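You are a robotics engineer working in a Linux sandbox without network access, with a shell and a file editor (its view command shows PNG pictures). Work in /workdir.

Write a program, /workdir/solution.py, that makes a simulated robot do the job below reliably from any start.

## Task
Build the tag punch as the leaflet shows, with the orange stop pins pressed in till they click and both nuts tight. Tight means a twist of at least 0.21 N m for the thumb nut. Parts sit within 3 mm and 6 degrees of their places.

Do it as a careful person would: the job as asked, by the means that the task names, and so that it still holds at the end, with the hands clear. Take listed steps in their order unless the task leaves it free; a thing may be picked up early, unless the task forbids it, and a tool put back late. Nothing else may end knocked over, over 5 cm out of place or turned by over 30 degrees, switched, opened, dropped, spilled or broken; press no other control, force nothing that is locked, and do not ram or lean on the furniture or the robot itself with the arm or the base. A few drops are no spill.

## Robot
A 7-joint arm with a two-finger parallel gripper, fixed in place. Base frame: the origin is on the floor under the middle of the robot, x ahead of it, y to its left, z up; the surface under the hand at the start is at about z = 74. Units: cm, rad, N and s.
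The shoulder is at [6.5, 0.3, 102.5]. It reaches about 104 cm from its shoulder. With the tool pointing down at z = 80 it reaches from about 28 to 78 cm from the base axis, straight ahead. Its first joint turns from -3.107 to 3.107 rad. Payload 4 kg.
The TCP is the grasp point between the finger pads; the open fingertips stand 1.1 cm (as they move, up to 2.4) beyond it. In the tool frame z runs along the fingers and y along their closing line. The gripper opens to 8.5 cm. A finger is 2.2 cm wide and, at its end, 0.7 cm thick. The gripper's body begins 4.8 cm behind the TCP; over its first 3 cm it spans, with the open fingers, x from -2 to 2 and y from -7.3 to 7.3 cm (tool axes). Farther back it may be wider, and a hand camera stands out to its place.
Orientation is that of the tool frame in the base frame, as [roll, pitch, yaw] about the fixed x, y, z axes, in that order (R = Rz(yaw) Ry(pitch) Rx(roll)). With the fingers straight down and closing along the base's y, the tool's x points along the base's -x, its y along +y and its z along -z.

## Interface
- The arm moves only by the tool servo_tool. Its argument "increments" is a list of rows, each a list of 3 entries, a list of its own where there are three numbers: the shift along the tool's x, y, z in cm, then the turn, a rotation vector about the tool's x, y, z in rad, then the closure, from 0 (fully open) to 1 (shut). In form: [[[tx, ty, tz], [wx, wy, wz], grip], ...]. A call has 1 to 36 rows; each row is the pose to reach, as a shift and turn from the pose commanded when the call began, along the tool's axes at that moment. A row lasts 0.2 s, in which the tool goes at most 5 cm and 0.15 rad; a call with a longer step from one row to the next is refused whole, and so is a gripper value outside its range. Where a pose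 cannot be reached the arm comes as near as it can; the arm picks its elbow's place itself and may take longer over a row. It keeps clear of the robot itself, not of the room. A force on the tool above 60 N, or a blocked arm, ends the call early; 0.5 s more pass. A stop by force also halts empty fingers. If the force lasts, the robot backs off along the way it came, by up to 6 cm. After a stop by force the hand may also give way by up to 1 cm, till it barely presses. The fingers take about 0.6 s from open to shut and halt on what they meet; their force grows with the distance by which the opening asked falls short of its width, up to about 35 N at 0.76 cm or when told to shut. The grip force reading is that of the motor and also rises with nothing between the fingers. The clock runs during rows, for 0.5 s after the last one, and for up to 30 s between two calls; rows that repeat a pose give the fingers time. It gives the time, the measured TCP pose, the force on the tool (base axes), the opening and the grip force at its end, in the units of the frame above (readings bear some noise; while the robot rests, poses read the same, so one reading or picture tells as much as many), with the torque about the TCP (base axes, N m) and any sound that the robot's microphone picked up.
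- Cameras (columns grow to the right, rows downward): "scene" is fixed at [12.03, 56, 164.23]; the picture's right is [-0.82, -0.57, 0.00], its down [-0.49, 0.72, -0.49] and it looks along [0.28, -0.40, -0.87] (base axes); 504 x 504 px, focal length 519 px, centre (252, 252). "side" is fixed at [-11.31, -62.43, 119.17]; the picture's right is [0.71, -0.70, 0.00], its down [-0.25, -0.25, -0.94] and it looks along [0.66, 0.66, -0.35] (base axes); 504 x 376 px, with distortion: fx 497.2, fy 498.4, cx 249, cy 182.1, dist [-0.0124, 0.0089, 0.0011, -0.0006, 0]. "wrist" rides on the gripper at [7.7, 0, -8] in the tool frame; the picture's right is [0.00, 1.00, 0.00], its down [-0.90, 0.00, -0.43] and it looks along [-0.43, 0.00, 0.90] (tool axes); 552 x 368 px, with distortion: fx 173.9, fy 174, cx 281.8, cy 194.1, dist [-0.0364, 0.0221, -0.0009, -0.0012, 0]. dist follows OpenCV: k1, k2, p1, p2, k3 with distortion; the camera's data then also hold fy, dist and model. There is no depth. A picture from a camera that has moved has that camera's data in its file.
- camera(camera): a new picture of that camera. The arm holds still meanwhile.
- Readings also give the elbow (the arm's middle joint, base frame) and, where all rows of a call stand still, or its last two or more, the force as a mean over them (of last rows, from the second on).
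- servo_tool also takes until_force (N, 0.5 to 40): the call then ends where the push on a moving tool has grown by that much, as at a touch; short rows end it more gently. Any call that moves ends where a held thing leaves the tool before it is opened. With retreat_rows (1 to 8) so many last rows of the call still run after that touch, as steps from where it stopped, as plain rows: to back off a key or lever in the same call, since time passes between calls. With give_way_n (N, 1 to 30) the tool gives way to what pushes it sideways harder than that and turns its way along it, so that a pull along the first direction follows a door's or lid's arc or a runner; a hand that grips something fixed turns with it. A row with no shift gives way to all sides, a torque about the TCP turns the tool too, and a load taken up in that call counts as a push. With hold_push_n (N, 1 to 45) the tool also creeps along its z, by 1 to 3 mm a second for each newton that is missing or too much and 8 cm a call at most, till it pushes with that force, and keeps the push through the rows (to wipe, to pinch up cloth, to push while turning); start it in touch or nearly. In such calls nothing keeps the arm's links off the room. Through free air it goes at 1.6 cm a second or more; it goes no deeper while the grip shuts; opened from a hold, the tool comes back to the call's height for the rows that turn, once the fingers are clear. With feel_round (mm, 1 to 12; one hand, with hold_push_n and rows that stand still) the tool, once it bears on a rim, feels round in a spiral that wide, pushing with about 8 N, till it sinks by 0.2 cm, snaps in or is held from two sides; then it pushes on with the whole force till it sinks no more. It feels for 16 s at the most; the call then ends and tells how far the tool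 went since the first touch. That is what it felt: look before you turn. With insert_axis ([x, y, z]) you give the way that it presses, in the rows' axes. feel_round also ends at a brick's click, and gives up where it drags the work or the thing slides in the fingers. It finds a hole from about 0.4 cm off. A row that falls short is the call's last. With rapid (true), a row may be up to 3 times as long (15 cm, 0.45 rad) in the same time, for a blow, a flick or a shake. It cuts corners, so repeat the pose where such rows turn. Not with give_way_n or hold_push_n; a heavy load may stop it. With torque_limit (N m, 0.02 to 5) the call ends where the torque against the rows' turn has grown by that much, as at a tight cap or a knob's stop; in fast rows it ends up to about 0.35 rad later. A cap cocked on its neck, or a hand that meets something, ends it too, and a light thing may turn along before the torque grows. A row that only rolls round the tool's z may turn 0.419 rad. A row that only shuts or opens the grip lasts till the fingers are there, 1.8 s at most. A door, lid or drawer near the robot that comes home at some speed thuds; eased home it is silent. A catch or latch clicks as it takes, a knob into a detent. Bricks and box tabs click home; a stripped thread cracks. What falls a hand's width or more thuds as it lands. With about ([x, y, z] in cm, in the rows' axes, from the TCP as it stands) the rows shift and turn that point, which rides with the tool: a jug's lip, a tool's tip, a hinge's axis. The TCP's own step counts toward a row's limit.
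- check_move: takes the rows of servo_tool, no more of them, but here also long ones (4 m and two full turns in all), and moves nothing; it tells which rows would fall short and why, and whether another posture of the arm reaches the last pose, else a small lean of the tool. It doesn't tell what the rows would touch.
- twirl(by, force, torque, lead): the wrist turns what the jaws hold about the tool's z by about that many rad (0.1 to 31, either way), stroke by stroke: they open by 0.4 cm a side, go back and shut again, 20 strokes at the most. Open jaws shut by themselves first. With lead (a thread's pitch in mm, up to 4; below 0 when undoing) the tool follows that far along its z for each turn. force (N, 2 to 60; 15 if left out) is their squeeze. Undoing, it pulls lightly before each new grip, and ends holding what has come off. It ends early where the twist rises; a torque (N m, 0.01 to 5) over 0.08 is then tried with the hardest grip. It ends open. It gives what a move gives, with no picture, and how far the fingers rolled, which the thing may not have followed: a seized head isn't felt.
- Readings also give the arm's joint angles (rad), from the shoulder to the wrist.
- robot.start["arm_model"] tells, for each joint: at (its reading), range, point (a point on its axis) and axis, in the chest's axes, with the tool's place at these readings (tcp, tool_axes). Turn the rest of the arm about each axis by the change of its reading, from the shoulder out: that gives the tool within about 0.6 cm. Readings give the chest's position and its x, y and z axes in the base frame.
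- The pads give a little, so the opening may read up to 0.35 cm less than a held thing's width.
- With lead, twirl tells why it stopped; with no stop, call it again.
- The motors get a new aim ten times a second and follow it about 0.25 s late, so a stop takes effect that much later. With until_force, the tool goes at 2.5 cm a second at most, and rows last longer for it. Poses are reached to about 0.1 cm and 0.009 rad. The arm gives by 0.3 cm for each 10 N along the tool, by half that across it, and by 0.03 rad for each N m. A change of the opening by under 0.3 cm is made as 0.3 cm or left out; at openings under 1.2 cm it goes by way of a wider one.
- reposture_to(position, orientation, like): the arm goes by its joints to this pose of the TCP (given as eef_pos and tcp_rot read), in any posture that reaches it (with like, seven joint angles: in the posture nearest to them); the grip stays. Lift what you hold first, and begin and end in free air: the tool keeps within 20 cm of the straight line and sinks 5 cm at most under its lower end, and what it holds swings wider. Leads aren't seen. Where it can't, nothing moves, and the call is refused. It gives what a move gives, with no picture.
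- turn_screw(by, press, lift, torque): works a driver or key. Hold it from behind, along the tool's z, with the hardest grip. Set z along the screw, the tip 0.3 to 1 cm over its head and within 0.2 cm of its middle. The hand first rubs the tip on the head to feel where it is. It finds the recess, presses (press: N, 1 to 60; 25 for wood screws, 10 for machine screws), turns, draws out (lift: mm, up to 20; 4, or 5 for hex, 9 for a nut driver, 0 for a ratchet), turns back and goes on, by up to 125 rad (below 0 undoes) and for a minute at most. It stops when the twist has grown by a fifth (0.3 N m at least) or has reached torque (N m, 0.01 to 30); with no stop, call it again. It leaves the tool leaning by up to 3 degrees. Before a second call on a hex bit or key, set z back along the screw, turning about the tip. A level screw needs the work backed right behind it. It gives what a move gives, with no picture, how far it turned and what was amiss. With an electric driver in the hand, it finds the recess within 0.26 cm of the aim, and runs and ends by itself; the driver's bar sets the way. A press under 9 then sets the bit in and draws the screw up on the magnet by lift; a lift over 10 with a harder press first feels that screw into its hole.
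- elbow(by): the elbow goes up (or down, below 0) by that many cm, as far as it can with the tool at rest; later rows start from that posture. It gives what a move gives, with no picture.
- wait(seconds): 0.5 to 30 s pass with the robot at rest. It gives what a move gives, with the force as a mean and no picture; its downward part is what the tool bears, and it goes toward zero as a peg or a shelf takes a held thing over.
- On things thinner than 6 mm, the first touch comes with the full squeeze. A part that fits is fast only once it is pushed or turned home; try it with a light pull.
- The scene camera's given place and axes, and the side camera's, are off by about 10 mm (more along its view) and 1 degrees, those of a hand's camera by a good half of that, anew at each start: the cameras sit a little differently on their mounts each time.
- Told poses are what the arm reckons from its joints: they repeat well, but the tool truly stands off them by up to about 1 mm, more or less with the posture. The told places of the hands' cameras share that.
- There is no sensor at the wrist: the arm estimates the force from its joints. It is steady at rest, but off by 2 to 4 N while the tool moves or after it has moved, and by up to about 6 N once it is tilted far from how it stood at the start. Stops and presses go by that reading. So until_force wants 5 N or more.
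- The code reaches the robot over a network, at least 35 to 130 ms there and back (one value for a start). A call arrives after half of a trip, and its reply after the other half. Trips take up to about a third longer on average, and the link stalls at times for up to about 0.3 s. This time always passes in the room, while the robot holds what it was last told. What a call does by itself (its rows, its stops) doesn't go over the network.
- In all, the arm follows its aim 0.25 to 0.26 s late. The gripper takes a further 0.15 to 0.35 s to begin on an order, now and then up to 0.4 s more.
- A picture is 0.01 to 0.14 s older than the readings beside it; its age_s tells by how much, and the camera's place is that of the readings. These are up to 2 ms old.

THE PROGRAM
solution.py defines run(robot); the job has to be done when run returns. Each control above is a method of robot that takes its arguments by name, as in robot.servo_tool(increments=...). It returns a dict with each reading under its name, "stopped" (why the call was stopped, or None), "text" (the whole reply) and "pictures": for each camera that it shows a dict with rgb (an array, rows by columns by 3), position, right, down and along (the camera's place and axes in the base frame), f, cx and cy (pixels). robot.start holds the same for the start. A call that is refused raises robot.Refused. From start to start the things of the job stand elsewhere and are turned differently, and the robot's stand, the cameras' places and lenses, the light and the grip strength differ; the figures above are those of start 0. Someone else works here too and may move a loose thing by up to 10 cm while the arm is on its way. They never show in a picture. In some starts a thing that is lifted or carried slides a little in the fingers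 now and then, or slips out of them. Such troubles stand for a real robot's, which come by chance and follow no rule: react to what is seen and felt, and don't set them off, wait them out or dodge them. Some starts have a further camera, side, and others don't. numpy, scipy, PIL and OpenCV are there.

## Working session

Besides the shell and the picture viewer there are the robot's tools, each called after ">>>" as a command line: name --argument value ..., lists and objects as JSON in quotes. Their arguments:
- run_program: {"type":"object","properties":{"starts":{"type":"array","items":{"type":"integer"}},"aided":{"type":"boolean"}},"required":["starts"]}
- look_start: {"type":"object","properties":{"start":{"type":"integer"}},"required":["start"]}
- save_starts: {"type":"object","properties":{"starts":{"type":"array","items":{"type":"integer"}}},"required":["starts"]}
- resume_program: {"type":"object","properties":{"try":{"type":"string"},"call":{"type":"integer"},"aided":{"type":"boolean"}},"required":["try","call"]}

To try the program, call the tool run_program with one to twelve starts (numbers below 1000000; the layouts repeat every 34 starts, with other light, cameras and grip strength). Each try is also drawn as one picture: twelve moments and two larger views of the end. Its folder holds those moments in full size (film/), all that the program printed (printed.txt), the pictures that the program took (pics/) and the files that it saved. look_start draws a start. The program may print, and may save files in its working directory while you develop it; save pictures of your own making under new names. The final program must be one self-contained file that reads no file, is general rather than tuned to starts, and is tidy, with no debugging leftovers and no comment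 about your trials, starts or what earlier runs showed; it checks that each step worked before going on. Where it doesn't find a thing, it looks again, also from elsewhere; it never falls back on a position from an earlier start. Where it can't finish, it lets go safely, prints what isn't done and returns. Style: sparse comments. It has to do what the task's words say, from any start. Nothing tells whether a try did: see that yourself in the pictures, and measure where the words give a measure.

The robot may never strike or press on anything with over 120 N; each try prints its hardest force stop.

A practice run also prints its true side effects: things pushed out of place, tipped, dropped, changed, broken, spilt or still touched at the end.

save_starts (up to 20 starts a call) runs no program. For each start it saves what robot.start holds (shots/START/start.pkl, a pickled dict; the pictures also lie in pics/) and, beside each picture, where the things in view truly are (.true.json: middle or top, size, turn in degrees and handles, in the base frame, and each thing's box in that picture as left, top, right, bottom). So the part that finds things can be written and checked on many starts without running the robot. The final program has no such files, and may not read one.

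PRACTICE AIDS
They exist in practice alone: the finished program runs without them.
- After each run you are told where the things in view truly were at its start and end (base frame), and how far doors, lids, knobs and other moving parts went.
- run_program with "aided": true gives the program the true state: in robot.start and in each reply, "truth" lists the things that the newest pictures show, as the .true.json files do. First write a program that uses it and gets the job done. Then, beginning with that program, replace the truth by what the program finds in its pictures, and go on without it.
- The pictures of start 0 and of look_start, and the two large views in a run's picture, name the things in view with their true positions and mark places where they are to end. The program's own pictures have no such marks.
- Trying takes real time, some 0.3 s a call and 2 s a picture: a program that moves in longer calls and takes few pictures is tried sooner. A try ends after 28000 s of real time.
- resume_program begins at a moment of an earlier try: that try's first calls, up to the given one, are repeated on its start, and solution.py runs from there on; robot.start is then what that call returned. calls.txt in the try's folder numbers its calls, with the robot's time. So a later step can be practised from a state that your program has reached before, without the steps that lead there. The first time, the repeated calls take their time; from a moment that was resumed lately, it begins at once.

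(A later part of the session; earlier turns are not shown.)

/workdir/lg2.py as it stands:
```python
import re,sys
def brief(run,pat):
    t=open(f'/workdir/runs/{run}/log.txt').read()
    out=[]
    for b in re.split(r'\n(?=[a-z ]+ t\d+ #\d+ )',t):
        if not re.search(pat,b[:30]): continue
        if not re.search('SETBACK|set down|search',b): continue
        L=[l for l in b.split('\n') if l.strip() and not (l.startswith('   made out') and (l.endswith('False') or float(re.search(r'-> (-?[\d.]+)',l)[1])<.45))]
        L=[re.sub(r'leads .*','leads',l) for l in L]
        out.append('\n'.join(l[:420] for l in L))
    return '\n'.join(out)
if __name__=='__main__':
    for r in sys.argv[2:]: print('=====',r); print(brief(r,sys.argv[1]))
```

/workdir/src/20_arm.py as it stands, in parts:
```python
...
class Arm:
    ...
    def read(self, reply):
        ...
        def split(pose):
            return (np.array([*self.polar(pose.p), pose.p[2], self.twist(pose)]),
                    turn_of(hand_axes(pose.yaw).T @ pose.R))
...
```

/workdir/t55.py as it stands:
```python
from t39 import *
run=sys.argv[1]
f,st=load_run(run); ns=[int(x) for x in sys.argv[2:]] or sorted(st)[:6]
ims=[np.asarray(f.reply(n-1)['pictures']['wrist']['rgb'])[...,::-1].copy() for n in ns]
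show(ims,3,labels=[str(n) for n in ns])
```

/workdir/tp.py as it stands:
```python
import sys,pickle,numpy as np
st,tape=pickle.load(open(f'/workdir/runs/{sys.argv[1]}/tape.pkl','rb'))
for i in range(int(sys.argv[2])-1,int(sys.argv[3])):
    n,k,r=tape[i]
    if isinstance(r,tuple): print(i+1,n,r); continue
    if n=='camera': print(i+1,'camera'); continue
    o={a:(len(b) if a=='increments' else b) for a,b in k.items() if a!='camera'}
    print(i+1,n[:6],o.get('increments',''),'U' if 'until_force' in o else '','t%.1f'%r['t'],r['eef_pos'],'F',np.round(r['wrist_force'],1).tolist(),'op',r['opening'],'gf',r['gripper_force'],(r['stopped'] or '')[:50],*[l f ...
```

View /workdir/v/o.png

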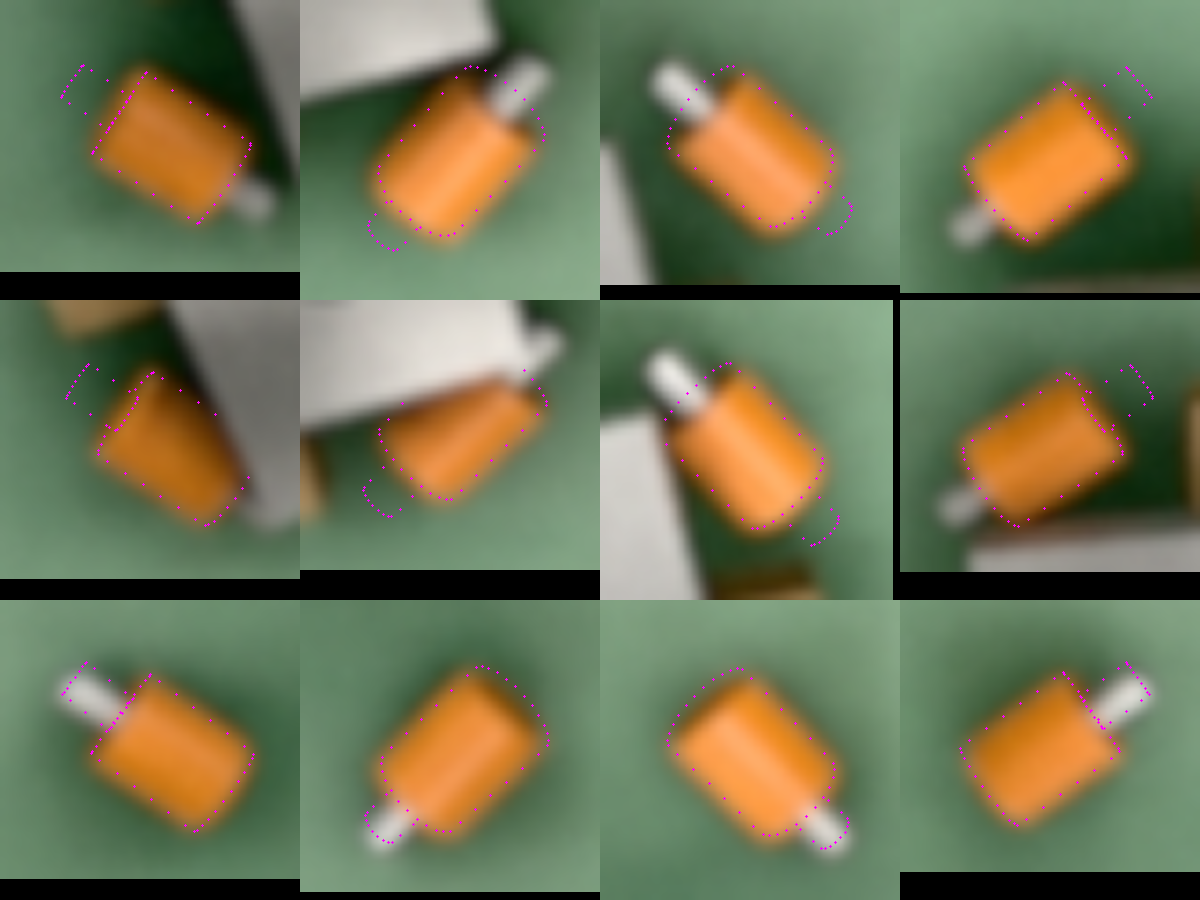

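```bash
cd /workdir; python3 lg2.py 'hole punch' 031_start71 031_start65 031_start73 | grep -v 'search at' | cut -c1-270
```

```text
===== 031_start71
hole punch t1037 #615 at [41.  32.8 74. ] lean 0.0/0.0 along 0.0 gap 0.70 twist 0.0 [0.96 [-0.03 -0.01 -0.  ]] [0.90 [ 0.01  0.01 -0.  ]] [0.83 [-0.01 -0.03 -0.  ]] open 1.27 held [-0.02  0.    0.05]
INJECT 6 {#625 mean force: [-1.6, -0.55, -1.06] left: injected} 
  SETBACK #626 the hole punch slipped out of the fingers ['mean force: [-1.6, -0.57, -1.08]']
hole punch t1173 #657 leads
   made out 0.93 [41.  32.9 78.3] -> 0.97 [41.09 32.97 78.33] [-0.  0.  1.] True
   made out 0.94 [42.5 23.3 78.3] -> 0.95 [42.53 23.38 78.33] [-0.  0.  1.] True
   made out 0.62 [29.8 52.9 74.6] -> 0.59 [29.84 53.09 74.63] [ 0.98 -0.15  0.1 ] True
at [41.1 33.  74. ] lean 0.0/0.0 along 0.0 gap 0.70 twist 0.0 [0.96 [-0.   -0.05 -0.  ]] [0.95 [-0.01 -0.01 -0.  ]] [0.80 [-0.02 -0.04 -0.  ]] open 1.27 held [-0.08  0.    0.03]
  spin 5.50 twist 0.6 hold[0.93 [-0.05  0.    0.  ] [0.007 0.    0.   ] | 0.95 [-0.02  0.    0.05] 0.00] base[0.86 [0.01 0.  ] 0.000] (0.2 -0.4 -3.3 F-1)->4.91 F[-1. -1. -2.] (-0.2 -0.3 -3.4 F-2)->4.03 F[-1. -0. -2.] seen[1.00 0.79 [-0.01 -0.02 -0.06]] 
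hole punch t1268 #706 at [42.5 23.4 74. ] lean 0.0/0.0 along 0.0 gap 0.70 twist -0.0 [0.98 [-0.02 -0.02 -0.  ]] [0.98 [-0.02 -0.01  0.  ]] [0.91 [-0.   -0.01 -0.  ]] open 1.27 held [-0.02  0.    0.04]
INJECT 4 {#716 left: injected} 
  SETBACK #717 the hole punch slipped out of the fingers ['mean force: [-1.31, -0.44, -0.56]']
hole punch t1337 #747 leads
   made out 0.92 [42.5 23.3 78.3] -> 0.97 [42.58 23.44 78.33] [-0.  0.  1.] True
   made out 0.46 [53.4 36.6 79. ] -> 0.64 [52.72 36.58 78.48] [ 0.87  0.49 -0.03] True
at [42.6 23.4 74. ] lean 0.0/0.0 along 0.0 gap 0.70 twist -0.0 [1.00 [-0.04 -0.02 -0.  ]] [0.98 [-0.02 -0.01 -0.  ]] [0.92 [-0.01 -0.01 -0.  ]] open 1.27 held [0.03 0.   0.01]
  spin 4.71 twist -0.3 hold[0.89 [-0.06  0.07  0.  ] [0.027 0.006 0.   ] | 0.93 [-0.02  0.07  0.07] 0.00] base[0.86 [ 0.02 -0.01] 0.000] (-0.2 0.3 -3.0 F-1)->4.86 F[-2. -0. -1.] (0.0 0.5 -2.5 F-1)->4.11 F[-2.  0. -1.] seen[1.00 0.76 [-0.03 -0.   -0.08]] 
hole punch t1427 #796 at [49.  34.5 78.6] lean 0.3/1.3 along 0.4 gap 0.70 twist -0.1 [0.57 [ 0.    0.02 -0.05]] [0.50 [ 0.   -0.01  0.03]] [0.46 [ 0.01 -0.01 -0.01]] 
  SETBACK #806 the fingers did not get the hole punch ['mean force: [-0.99, 0.73, -1.06]']
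hole punch t1503 #837 leads
   made out 0.61 [29.9 52.9 74.6] -> 0.59 [29.89 53.16 74.63] [ 0.98 -0.14  0.1 ] True
unwind [0.682, 1.121, -1.063, 1.203, 0.942, 1.314, 1.667]
at [25.6 53.8 74.2] lean 0.3/1.4 along 0.2 gap 0.70 twist -1.3 [0.60 [0.08 0.01 0.01]] [0.55 [ 0.   -0.02 -0.  ]] [0.53 [-0.01 -0.04  0.  ]] open 1.27 held [-0.02  0.    0.  ]
INJECT 10 
  set down at [35.8 30.7 74. ] tilt 0.0 twist -0.7 {#883 left: injected} 
  SETBACK #884 the hole punch slipped out of the fingers ['mean force: [-1.28, 0.73, -1.62]']
hole punch t1673 #915 leads
   made out 0.73 [44.1 61.4 74.6] -> 0.58 [44.18 61.39 74.63] [0.53 0.84 0.1 ] True
at [41.9 57.8 74.2] lean 0.1/1.6 along 0.4 gap 0.70 twist -0.0 [0.59 [-0.02  0.01  0.  ]] [0.59 [ 0. -0.  0.]] [0.59 [ 0.01 -0.01  0.  ]] open 1.27 held [-0.02  0.    0.05]
  set down at [32.8 27.6 74.2] tilt 1.5 twist 0.0 down -0.01 F[-2.  1.  4.]
   made out 0.72 [35.6 30.5 74.6] -> 0.63 [35.88 30.73 74.6 ] [0.7  0.71 0.1 ] True
unwind [1.485, 0.819, 1.066, 1.845, -0.845, 1.016, -1.765]
at [32.9 27.7 74.2] lean 0.2/1.3 along 0.4 gap 0.70 twist -0.0 [0.59 [-0. -0. -0.]] [0.57 [-0.02  0.01 -0.  ]] [0.58 [ 0.   -0.01  0.  ]] open 1.27 held [-0.01  0.    0.05]
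  set down at [35.8 30.7 74. ] tilt 0.0 twist -0.7 {#974 out of reach, approached as far as the arm can: row 23 (row 23: joint 6, 7 at its end (1 is at the shoulder); short by 0.2 cm and 0.052 rad)} 
  SETBACK #974 the arm stopped on its way ['out of reach, approached as far as the arm can: row 23 (row 23: joint 6, 7 at its end (1 is at the shoulder); short by 0.2 cm and 0.052 rad)']
hole punch t1885 #1017 leads
   made out 0.73 [38.2 34.6 74.6] -> 0.61 [38.3  34.64 74.63] [0.53 0.84 0.1 ] True
unwind [0.309, 0.841, -0.831, 1.641, 0.717, 0.993, 1.934]
at [36.  31.  74.2] lean 0.1/1.4 along 0.5 gap 0.70 twist 0.2 [0.51 [ 0.01 -0.01  0.  ]] [0.48 [ 0.02 -0.02 -0.  ]] [0.53 [ 0.02 -0.   -0.  ]] open 1.27 held [-0.01  0.    0.02]
  set down at [39.  27.5 74. ] tilt 0.0 twist 0.7 hold[0.93 [-0.01 -0.04  0.  ] [ 0.001 -0.02   0.   ] | 0.95 [ 0.06 -0.04 -0.12] -0.01] down -0.02 F[ 0. -2.  4.]
unwind [-1.016, 1.862, -1.084, 2.265, 0.517, 0.023, 1.602]
at [39.  27.5 74. ] lean 0.0/0.0 along 0.0 gap 0.70 twist -0.1 [0.98 [-0.01 -0.07 -0.  ]] [0.99 [-0.01  0.   -0.  ]] [0.93 [-0.01 -0.02 -0.  ]] open 1.27 held [-0.08  0.    0.03]
  spin 5.50 twist 0.5 hold[0.93 [-0.05  0.    0.  ] [ 0.008 -0.001  0.   ] | 0.91 [-0.02  0.    0.06] 0.00] base[0.89 [ 0.01 -0.02] -0.000] (0.8 0.0 0.1 F3)(-0.3 0.2 -3.1 F-2)->4.94 F[-2. -1. -1.] (0.1 0.1 -3.1 F-2)->4.14 F[-2. -0. -2.] seen[1.00 0.80 [-0.01 -0.01 -0.03
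===== 031_start65
hole punch t1166 #657 at [23.  51.7 74. ] lean 0.0/0.0 along 0.0 gap 0.70 twist 0.1 [0.94 [ 0.03 -0.11 -0.  ]] [0.88 [ 0.03  0.01 -0.  ]] [0.77 [-0.03 -0.05  0.  ]] open 1.29 held [0.   0.   0.03]
INJECT 19   spin 4.71 twist -0.2 {#668 mean force: [1.5, 1.54, -1.12] heard: thud left: injected} 
  SETBACK #669 the hole punch slipped out of the fingers ['mean force: [1.53, 2.0, -1.05]']
hole punch t1240 #700 leads
   made out 0.87 [28.9 32.5 78.3] -> 0.93 [28.95 32.57 78.33] [-0.  0.  1.] True
at [29.  32.6 74. ] lean 0.0/0.0 along 0.0 gap 0.70 twist 0.1 [0.90 [-0.01 -0.05 -0.  ]] [0.87 [ 0.01 -0.01 -0.  ]] [0.87 [-0.   -0.02  0.  ]] open 1.29 held [ 0.01  0.   -0.  ]
  spin 4.71 twist -0.2 hold[0.82 [-0.04 -0.03  0.  ] [-0.013  0.004 -0.   ] | 0.84 [-0.04 -0.03  0.01] 0.01] base[0.89 [-0.01  0.01] 0.001] (0.1 0.4 -3.3 F2)->4.91 F[1. 1. 1.] (-0.3 -0.5 -2.9 F1)->4.09 F[ 1. -2.  2.] seen[1.00 0.78 [-0.   -0.    0.03]] 
hole punch t1344 #757 at [48.3 38.6 74.2] lean 1.0/-0.5 along 0.4 gap 0.70 twist -1.6 [0.42 [ 0.  0. -0.]] [0.40 [ 0.   -0.01 -0.  ]] [0.42 [ 0.1  -0.08 -0.01]] open 1.29 held [0.04 0.   0.12]
INJECT 3 {#767 left: injected} 
  SETBACK #768 the hole punch slipped out of the fingers ['mean force: [3.08, -0.44, 0.96]']
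hole punch t1422 #798 leads
unwind [1.368, 1.07, 1.121, 1.312, -0.951, 1.321, -1.319]
at [48.7 38.9 74.2] lean 0.4/1.1 along 0.3 gap 0.70 twist 1.2 [0.42 [-0.01  0.   -0.  ]] [0.46 [-0.02 -0.01 -0.  ]] [0.48 [0.   0.01 0.  ]] open 1.29 held [0.05 0.   0.05]
  set down at [63.2 30.9 74. ] tilt 0.0 twist 0.7 hold[0.79 [-0.08 -0.    0.  ] [-0.005 -0.013 -0.   ] | 0.95 [ 0.06  0.01 -0.41] -0.01] down 0.15 F[-1.  1.  5.]
unwind [-0.546, 1.401, -1.105, 1.758, -0.356, 0.042, 1.854]
at [63.2 30.9 74. ] lean 0.0/0.0 along 0.0 gap 0.70 twist -0.1 [0.27 [-0.04 -0.57  0.  ]] 
  SETBACK #842 the hole punch is not where it was seen []
hole punch t1582 #873 leads
   made out 0.67 [61.4 27.  74.6] -> 0.58 [61.37 27.16 74.6 ] [-0.44 -0.89  0.1 ] True
at [63.3 31.  74.2] lean 0.8/-0.6 along 0.4 gap 0.70 twist 0.7 [0.55 [ 0.06 -0.   -0.  ]] [0.58 [ 0.02  0.03 -0.  ]] [0.53 [ 0.    0.06 -0.  ]] open 1.29 held [0.06 0.   0.1 ]
  set down at [44.1 46.8 74. ] tilt 0.0 twist -1.4 hold[0.66 [-0.24 -0.02  0.  ] [-0.014  0.018  0.   ] | 0.82 [-0.46 -0.   -0.11] 0.11] down -0.02 F[ 1. -2.  5.]
at [44.1 46.8 74. ] lean 0.0/0.0 along 0.0 gap 0.70 twist -0.1 [0.96 [ 0.18 -0.25 -0.  ]] [0.92 [-0.   -0.01 -0.  ]] [0.90 [-0.01 -0.    0.  ]] open 1.29 held [ 0.04  0.   -0.02]
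  spin 5.50 twist 0.5 hold[0.77 [-0.07  0.    0.  ] [-0.008  0.001  0.   ] | 0.75 [-0.04  0.    0.07] 0.01] base[0.86 [-0.04 -0.01] -0.001] (0.2 -0.2 -0.1 F7)(1.0 0.5 -0.3 F7)(-0.8 -0.3 -3.4 F1)->4.92 F[ 2. -1.  2.] (-0.6 -0.6 -2.0 F4)->4.16 F[ 1. -4.  5.] seen[1.00 0.5
===== 031_start73
hole punch t2118 #1083 at [42.7 54.2 74. ] lean 0.0/0.0 along 0.0 gap 0.70 twist 0.1 [0.96 [-0.03 -0.03 -0.  ]] [0.92 [ 0. -0. -0.]] [0.73 [-0.03 -0.03  0.  ]] open 1.28 held [-0.04  0.    0.07]
INJECT 20   spin 2.36 twist 0.3 {#1094 left: injected} 
  SETBACK #1095 the hole punch slipped out of the fingers ['mean force: [0.62, 2.32, -0.3]']
hole punch t2189 #1125 leads
   made out 0.97 [62.9 33.1 78.3] -> 0.91 [63.05 33.1  78.33] [-0. -0.  1.] True
   made out 0.90 [58.7 36.9 78.3] -> 0.87 [58.77 36.94 78.32] [-0. -0.  1.] True
   made out 0.90 [58.7 36.9 78.3] -> 0.87 [58.77 36.94 78.32] [-0. -0.  1.] True
   made out 0.80 [11.5 42.1 74.6] -> 0.68 [11.82 42.37 74.62] [0.78 0.61 0.1 ] True
at [58.8 36.9 74. ] lean 0.0/0.0 along 0.0 gap 0.70 twist -0.1 [0.96 [-0.02 -0.05 -0.  ]] [0.83 [ 0.    0.02 -0.  ]] [0.81 [-0.   -0.01 -0.  ]] open 1.28 held [-0.1   0.    0.03]
  spin 2.62 twist 0.6 hold[0.78 [-0.07 -0.06  0.  ] [-0.008  0.011 -0.   ] | 0.78 [-0.08 -0.06  0.  ] 0.02] base[0.86 [-0.01  0.02] -0.000] (0.8 -0.4 -0.4 F7)(1.1 -0.2 -0.0 F7)(-0.7 0.2 -3.7 F0)->4.87 F[0. 2. 0.] (-1.0 -0.0 -2.7 F1)->4.11 F[ 0. -0.  2.] seen[1.00 0.89 [
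hole punch t2298 #1180 at [63.1 33.1 74. ] lean 0.0/0.0 along 0.0 gap 0.70 twist -0.0 [0.94 [-0.06 -0.07 -0.  ]] [0.91 [ 0.01  0.03 -0.  ]] [0.81 [-0.04 -0.01  0.  ]] open 1.28 held [-0.1   0.    0.06]
INJECT 7   spin 1.57 twist -0.4 {#1191 left: injected} 
  SETBACK #1192 the hole punch slipped out of the fingers ['mean force: [-1.69, 1.36, -2.22]']
hole punch t2375 #1223 leads
   made out 0.75 [62.8 33.1 78.3] -> 0.76 [62.94 33.17 78.33] [-0.  0.  1.] True
at [62.9 33.2 74. ] lean 0.0/0.0 along 0.0 gap 0.70 twist -0.0 [0.87 [-0.02 -0.05 -0.  ]] [0.93 [ 0.01  0.02 -0.  ]] [0.85 [-0.02  0.01  0.  ]] open 1.28 held [ 0.  0. -0.]
  spin 1.57 twist -0.4 hold[0.77 [-0.04 -0.    0.  ] [-0.001  0.011  0.   ] | 0.82 [-0.05 -0.   -0.03] 0.01] base[0.82 [-0.    0.01] 0.001] (0.7 0.2 0.1 F6)(0.2 1.0 0.1 F6)(-0.8 0.0 -3.6 F0)->4.86 F[-2.  2.  2.] (-0.8 0.2 -3.0 F1)->4.08 F[-1.  2.  1.] seen[1.00 0.68 [-0
hole punch t2565 #1318 base [0.81, 0.8] [19.975 45.73  74.017] -0.706
leaflet 0.98 [48.9 52.5 74.6] -0.75
base[0.79 [-0.02  0.  ] 0.000] mount [ 0.181 -0.202 -0.224] [-0.     0.001  0.008]
leaflet 0.98 [48.9 52.5 74.6] -0.74
   pin block 0.98/0.79 0.06/0.28;   washer stand 0.83/0.48 0.39/0.50;   head plate 0.99/0.85 0.44/0.45;   hole punch 0.52/0.45 0.46/0.59;   washer 0.75/0.88 0.59/0.85 0.30/0.46;   thumb nut 1.00/0.92 1.00/0.90 0.29/0.28;clutter 1552
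leads
   made out 0.82 [11.7 42.2 74.6] -> 0.60 [11.81 42.33 74.62] [0.79 0.6  0.1 ] True
at [ 8.4 39.7 74.2] lean 0.1/1.4 along 0.5 gap 0.70 twist -0.8 [0.63 [0.02 0.   0.  ]] [0.58 [ 0.01 -0.   -0.  ]] 
  SETBACK #1370 the hole punch is not where it was seen []
hole punch t2727 #1400 leads
   made out 0.83 [11.6 42.1 74.6] -> 0.64 [11.64 42.11 74.62] [0.8  0.59 0.1 ] True
   made out 0.34 [16.5 47.9 82.4] -> 0.46 [16.77 48.46 82.76] [-0.86 -0.1   0.49] True
at [ 8.2 39.6 74.2] lean 0.1/1.4 along 0.5 gap 0.70 twist -0.8 [0.62 [ 0.01 -0.02 -0.  ]] [0.60 [ 0. -0. -0.]] [0.56 [-0.01  0.02 -0.  ]] open 1.28 held [-0.  0.  0.]
INJECT 23 
  set down at [29.6 29.7 74. ] tilt 0.0 twist -0.7 {#1420 out of reach, approached as far as the arm can: row 19 (row 19: joint 7 at its end (1 is at the shoulder); short by 1.5 cm and 0.122 rad) heard: thud left: injected} 
  SETBACK #1421 the hole punch slipped out of the fingers ['mean force: [-0.45, 2.68, 0.68]']
hole punch t2844 #1452 leads
   made out 0.76 [30.  32.6 74.6] -> 0.54 [30.08 32.56 74.63] [ 0.98 -0.18  0.1 ] True
at [25.8 33.3 74.2] lean 0.4/1.1 along 0.3 gap 0.70 twist -1.1 [0.55 [0.02 0.02 0.  ]] [0.54 [-0.01  0.01 -0.  ]] [0.47 [-0.01 -0.01 -0.  ]] open 1.28 held [0.01 0.   0.04]
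  set down at [39.2 45.7 74. ] tilt 0.0 twist 0.7 hold[0.82 [0.05 0.05 0.  ] [ 0.013 -0.012 -0.   ] | 0.93 [ 0.08  0.05 -0.08] -0.01] down -0.13 F[-0. -0.  5.]
unwind [-0.202, 1.302, -0.976, 2.019, 1.121, -0.19, 0.396]
at [39.2 45.7 74. ] lean 0.0/0.0 along 0.0 gap 0.70 twist -0.1 [0.23 [-0.47  0.21 -0.  ]] 
  SETBACK #1488 the hole punch is not where it was seen []
hole punch t2978 #1518 leads
at [39.  45.9 74.2] lean 0.4/1.1 along 0.3 gap 0.70 twist 1.1 [0.44 [-0.03 -0.01  0.  ]] [0.42 [ 0.01  0.   -0.  ]] [0.44 [ 0.01  0.01 -0.  ]] open 1.28 held [0.02 0.   0.09]
  set down at [23.2 61.7 74. ] tilt 0.0 twist 0.7 hold[0.76 [-0.06 -0.01  0.  ] [-0.008 -0.008  0.   ] | 0.93 [ 0.04 -0.01 -0.34] -0.00] down 0.05 F[-1. -3.  7.]
unwind [0.237, 1.41, -1.117, 1.792, -0.239, 0.019, 1.751]
at [23.2 61.7 74. ] lean 0.0/0.0 along 0.0 gap 0.70 twist -0.1 [0.96 [ 0.06 -0.07 -0.  ]] [0.84 [-0.01 -0.   -0.  ]] [0.86 [ 0.02 -0.01 -0.  ]] open 1.28 held [-0.03  0.    0.02]
  spin 2.36 twist 0.5 hold[0.76 [-0.1  -0.03  0.  ] [-0.009  0.022  0.   ] | 0.77 [-0.11 -0.03 -0.  ] 0.02] base[0.81 [-0.02 -0.  ] -0.001] (0.7 -0.2 -0.0 F6)(0.9 -0.1 -0.1 F6)(-0.6 -0.0 -3.0 F0)->4.84 F[0. 2. 0.] (-0.0 0.2 -2.9 F0)->4.14 F[-1. -2.  2.] seen[0.96 0.80 [
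```

```bash
cd /workdir; python3 lg2.py 'die button|stripper' 031_start72 | cut -c1-420; grep -n '^recover' runs/031_start72/log.txt | cut -c1-200 | head -8
```

```text
===== 031_start72
die button t103 #55 at [31.  30.5 74. ] lean 0.0/0.0 along 0.0 gap 0.70 twist 0.7 [0.85 [ 0.   -0.01  0.  ]] [0.71 [-0.02 -0.    0.  ]] [0.52 [ 0.   -0.01  0.  ]] open 1.56 held [-0.03  0.   -0.02]
  spin 5.24 twist -0.6 hold[0.39 [-0.02  0.01 -0.  ] [-0.001  0.018  0.   ] | 0.39 [-0.07  0.   -0.02] 0.07] base[0.92 [-0.07 -0.  ] -0.003] base[0.92 [0.08 0.  ] 0.001] (-0.2 0.1 -3.4 F2)->1.64 F[-0.  1.  1.] seen[0.35 1.00 [-0.02 -0.01 -0.09]] 
  SETBACK #77 the die button is not seen in its seat []
stripper plate t625 #378 at [60.1 11.9 75.2] lean 0.0/0.0 along 0.0 gap 0.70 twist 0.7 [1.00 [-0.01 -0.01 -0.  ]] [0.99 [-0.02 -0.01 -0.01]] [0.98 [-0.    0.01  0.01]] open 4.01 held [-0.01  0.    0.06]
  spin 0.00 twist 0.5 hold[0.95 [-0.02  0.    0.  ] [ 0.005 -0.    -0.002] | 0.99 [-0.01 -0.    0.02] -0.00] base[0.89 [0.02 0.02] 0.001] {#394 stopped in row 5: the held thing left the tool; the commanded pose is now the measured one} 
  SETBACK #395 the stripper plate slipped out of the fingers ['mean force: [-1.15, 1.94, 2.01]']
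stripper plate t712 #426 leads
  search at [68.9 47.1 73.9] #427
  search at [43.  42.9 88.3] #435
   made out 0.87 [42.2 42.1 81.4] -> 0.82 [42.96 42.83 81.84] [0.08 0.04 1.  ] True
unwind [0.354, 1.045, -1.197, 1.182, 0.939, 1.466, 1.658]
at [42.9 42.8 81.4] lean 0.1/0.0 along 0.0 gap 0.70 twist 0.5 [0.98 [-0.   -0.02 -0.  ]] [0.97 [0.   0.01 0.02]] [0.97 [ 0. -0.  0.]] open 4.01 held [-0.04  0.    0.02]
{#455 stops so far: 1 stopped in row 7: the arm was blocked; the commanded pose is now the measured one}   spin 0.00 twist 0.5 {#457 stops so far: 1 stopped in row 8: the held thing left the tool; the commanded pose is now the measured one} 
  SETBACK #458 the stripper plate slipped out of the fingers ['mean force: [-0.14, -0.13, 1.81]', 'stops so far: 1']
2:recover t0 #0 unwind [-0.183, 0.291, -0.808, 1.501, 0.211, 1.438, 2.51]
15:recover t132 #77 base [0.86, 0.86] [42.938 42.837 74.025] 1.319
29:recover t278 #169 base [0.9, 0.9] [42.964 42.848 74.004] 1.318
64:recover t655 #395 base [0.69, 0.69] [42.96  42.841 74.012] 1.318
82:recover t792 #458 base [0.16, 0.79] [40.069 41.239 74.018] 1.331
98:recover t1008 #572 base [0.76, 0.76] [40.073 41.264 74.031] 1.332
133:recover t1280 #687 base [0.74, 0.74] [40.068 41.238 74.015] 1.331
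156:recover t1409 #748 
```

```bash
cd /workdir; python3 tp.py 031_start72 388 396 | cut -c1-220; echo; python3 tp.py 031_start72 448 459 | cut -c1-220; sed -n 82,97p runs/031_start72/log.txt | cut -c1-330;  python3 t55.py 031_start72 423 437 441 452 481 483
```

```text
388 servo_ 7  t642.4 [60.12, 11.88, 81.65] F [0.0, 0.9, -4.5] op 4.01 gf 48.7 
389 servo_ 17  t646.9 [49.78, 41.11, 90.06] F [-0.6, 0.5, -4.2] op 4.01 gf 48.6 
390 camera
391 servo_ 3  t648.9 [43.01, 42.87, 90.13] F [0.2, 0.4, -2.3] op 4.01 gf 48.1 
392 servo_ 2  t650.1 [42.98, 42.89, 89.15] F [0.5, 0.8, -3.9] op 4.01 gf 48.3 
393 servo_ 2  t651.3 [42.98, 42.88, 88.91] F [-0.6, -0.3, -2.3] op 4.01 gf 48.8 
394 servo_ 5  t653.4 [43.0, 42.86, 88.29] F [-1.7, 1.8, 2.0] op 2.95 gf 0.0 stopped in row 5: the held thing left the tool; th
395 wait   t655.1 [43.01, 42.86, 88.29] F [-1.2, 1.9, 2.0] op 0.0 gf 36.4 
396 servo_ 2  t656.3 [42.98, 42.85, 90.06] F [-1.0, 0.6, 1.8] op 0.0 gf 36.9 

448 camera
449 servo_ 5  t776.9 [43.28, 42.8, 85.7] F [-0.5, 0.0, 1.9] op 5.4 gf 0.1 
450 camera
451 servo_ 1  t778.5 [43.27, 42.82, 85.75] F [-0.4, 0.1, 1.7] op 5.4 gf 0.0 
452 servo_ 6 U t780.5 [43.08, 42.92, 83.82] F [-0.1, 1.0, 3.1] op 5.4 gf 0.0 
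453 camera
454 servo_ 1  t782.6 [43.13, 42.92, 83.87] F [-0.2, 1.2, 3.0] op 4.01 gf 49.1 
455 servo_ 7  t785.3 [42.53, 42.17, 83.89] F [0.5, 0.6, 1.8] op 4.01 gf 48.1 stopped in row 7: the arm was blocked; the command
456 wait   t787.1 [42.53, 42.17, 83.89] F [0.6, 0.6, 1.8] op 4.01 gf 48.9 
457 servo_ 10  t789.8 [39.22, 44.5, 92.65] F [-1.8, 2.0, -2.3] op 0.0 gf 39.5 stopped in row 8: the held thing left the tool; th
458 wait   t791.6 [39.44, 44.33, 92.55] F [-0.1, -0.1, 1.8] op 0.0 gf 39.0 
459 servo_ 1  t792.7 [39.44, 44.33, 92.56] F [-0.1, -0.2, 1.9] op 0.0 gf 39.4 
recover t792 #458 base [0.16, 0.79] [40.069 41.239 74.018] 1.331
leaflet 0.99 [58.9 52.8 74.6] -0.7
base[0.82 [0. 0.] 0.001] mount [-0.055 -0.512  0.584] [-0.002  0.005  0.012]
seen[0.94 1.00 [-0.01 -0.01 -0.01]] leaflet 0.99 [58.9 52.8 74.6] -0.7
   pin block 0.99/0.75 0.09/0.30;   washer stand 0.31/0.49 0.27/0.53;   punch plate 0.72/0.69 0.13/0.46;   head plate 0.91/0.83 0.34/0.34;   rubber spring 0.95/0.83 0.88/0.81 0.40/0.49;   hole punch 0.96/0.94 0.91/0.88 0.89/0.91 0.34/0.51;   washer 0.77/0.84 0.72/0.86 0.33/0.49;   thumb nut 0.97/0.86 1.00/0.60;clutter 1656

rubber spring t857 #489 at [27.8 67.6 74. ] lean 0.0/0.0 along 0.0 gap 0.70 twist 0.1 [0.65 [0.03 0.03 0.  ]] [0.75 [-0.03  0.01  0.  ]] [0.72 [ 0. -0.  0.]] open 2.57 held [0.01 0.   0.07]
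  spin 4.71 twist -1.0 hold[0.71 [-0.01  0.02  0.  ] [ 0.005  0.023 -0.   ] | 0.71 [-0.03  0.01 -0.02] 0.03] base[0.83 [0.03 0.  ] -0.000] (0.1 0.2 -3.7 F2)->10.21 F[-1.  0.  2.] (0.2 -0.2 -3.6 F2)->4.66 F[0. 0. 2.] seen[0.66 1.00 [-0.01 -0.03 -0.1 ]] 
rubber spring t911 #513 at [37.3 73.5 74. ] lean 0.3/0.3 along 0.5 gap 0.70 twist -0.1 [0.64 [ 0.02  0.01 -0.  ]] [0.63 [-0.03 -0.    0.  ]] [0.65 [0.01 0.02 0.  ]] open 2.52 held [ 0.    0.   -0.02]
  spin 4.71 twist -1.2 hold[0.79 [ 0.02 -0.01 -0.  ] [0.003 0.005 0.   ] | 0.81 [ 0.   -0.01 -0.02] 0.01] base[0.92 [-0.01  0.01] 0.001] (-0.0 0.5 -2.9 F2)->10.20 F[-1. -0.  2.] (-0.0 0.2 -3.1 F2)->4.76 F[-2.  0.  2.] seen[0.72 0.92 [ 0.01 -0.03 -0.01]] 
punch plate t952 #537 at [12.6 62.  75.2] lean 0.0/0.0 along 0.0 gap 0.70 twist -0.6 [0.71 [ 0.    0.05 -0.  ]] [0.69 [0.   0.02 0.  ]] [0.66 [-0.01 -0.01 -0.  ]] open 4.01 held [-0.04  0.   -0.01]
  spin 0.00 twist 0.5 hold[0.71 [ 0.01 -0.    0.  ] [ 0.008 -0.002 -0.004] | 0.71 [ 0.   -0.01  0.03] -0.01] base[0.82 [ 0.01 -0.01] -0.002] (-0.2 -0.4 -3.3 F-2)->10.19 F[-0.  0. -2.] (0.3 0.1 -3.1 F-2)->7.03 F[-1.  1. -2.] seen[0.79 0.93 [-0.01 -0.01 -0.  ]] 
hole punch t990 #561 at [27.5 33.8 74. ] lean 0.0/0.0 along 0.0 gap 0.70 twist 0.0 [0.90 [-0.   -0.02 -0.  ]] [0.84 [-0.02  0.   -0.  ]] [0.78 [-0.01 -0.02  0.  ]] open 1.27 held [-0.06  0.    0.06]
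INJECT 5 {#571 stops so far: 1 left: injected} 
  SETBACK #572 the hole punch slipped out of the fingers ['mean force: [-1.18, 1.67, 1.61]', 'stops so far: 1']
Traceback (most recent call last):
  File "/workdir/t55.py", line 4, in <module>
    ims=[np.asarray(f.reply(n-1)['pictures']['wrist']['rgb'])[...,::-1].copy() for n in ns]
                    ~~~~~~~~~~~~~~~~~~~~~~~~^^^^^^^^^
KeyError: 'wrist'
```

View /workdir/v/o.png

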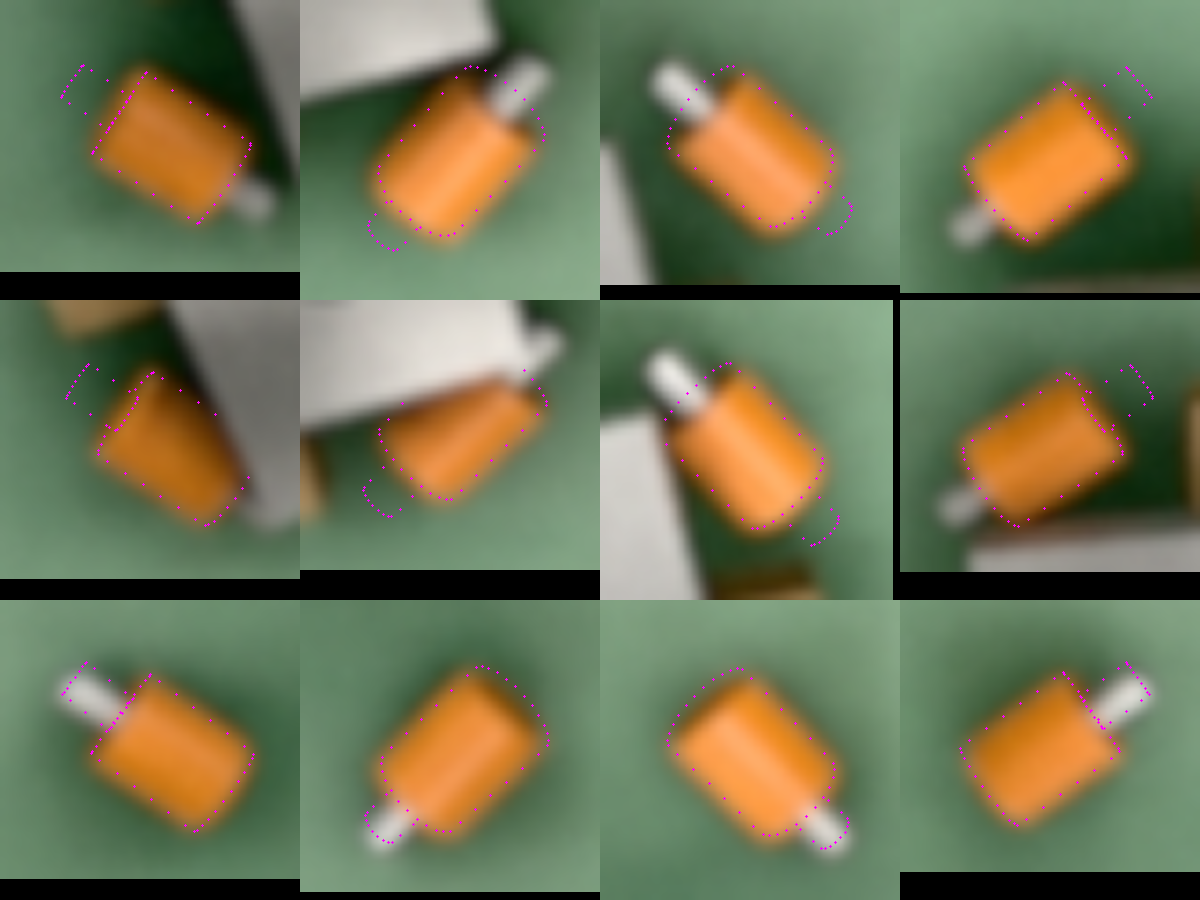

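```bash
cd /workdir; python3 - <<'E'
import glob,re
for d in sorted(glob.glob('runs/0[1-3]*_start*')):
    try: t=open(d+'/log.txt').read()
    except: continue
    for m in re.finditer(r'\{#(\d+) [^}]*held thing left the tool',t):
        if 'injected' in t[m.start():m.start()+260].split('}')[0]: continue
        head=list(re.finditer(r'\n([a-z ]+) t\d+ #(\d+) ',t[:m.start()]))
        seg=t[head[-1].start():m.start()] if head else ''
        stage='thread' if re.search(r'\(-?\d\.\d -?\d',seg) else 'over' if 'base[' in seg.split('spin')[-1] and 'spin' in seg else 'travel' if 'spin' in seg else 'lift'
        print(d[5:],m[1],head[-1][1] if head else '',stage)
E
```

```text
021_start14 450 washer travel
021_start3 297 rubber spring travel
021_start3 367 rubber spring travel
021_start3 699 head plate thread
021_start7 87 die button lift
021_start7 634 thumb nut lift
022_start11 499 thumb nut lift
022_start14 186 die plate travel
022_start14 278 stripper plate travel
022_start14 564 thumb nut travel
022_start3 510 washer travel
024_start24 41 die button travel
024_start24 371 die plate over
024_start29 41  lift
024_start8 304  lift
025_start36 548 recover lift
025_start55 451 washer lift
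025_start58 477 head plate lift
025_start60 326 rubber spring travel
026_start43 43 die button travel
026_start43 331 stop pin lift
026_start43 1274 hole punch lift
026_start47 44 die button travel
026_start47 862 hole punch lift
026_start47 1011 recover lift
026_start47 1107 head plate lift
026_start52 527 head plate travel
026_start57 381 spacer collar travel
031_start65 222 stop pin lift
031_start68 236 stripper plate travel
031_start70 141 die button travel
031_start70 223 die button lift
031_start72 168 stop pin travel
031_start72 394 stripper plate over
031_start72 457 stripper plate travel
031_start72 686 hole punch travel
```

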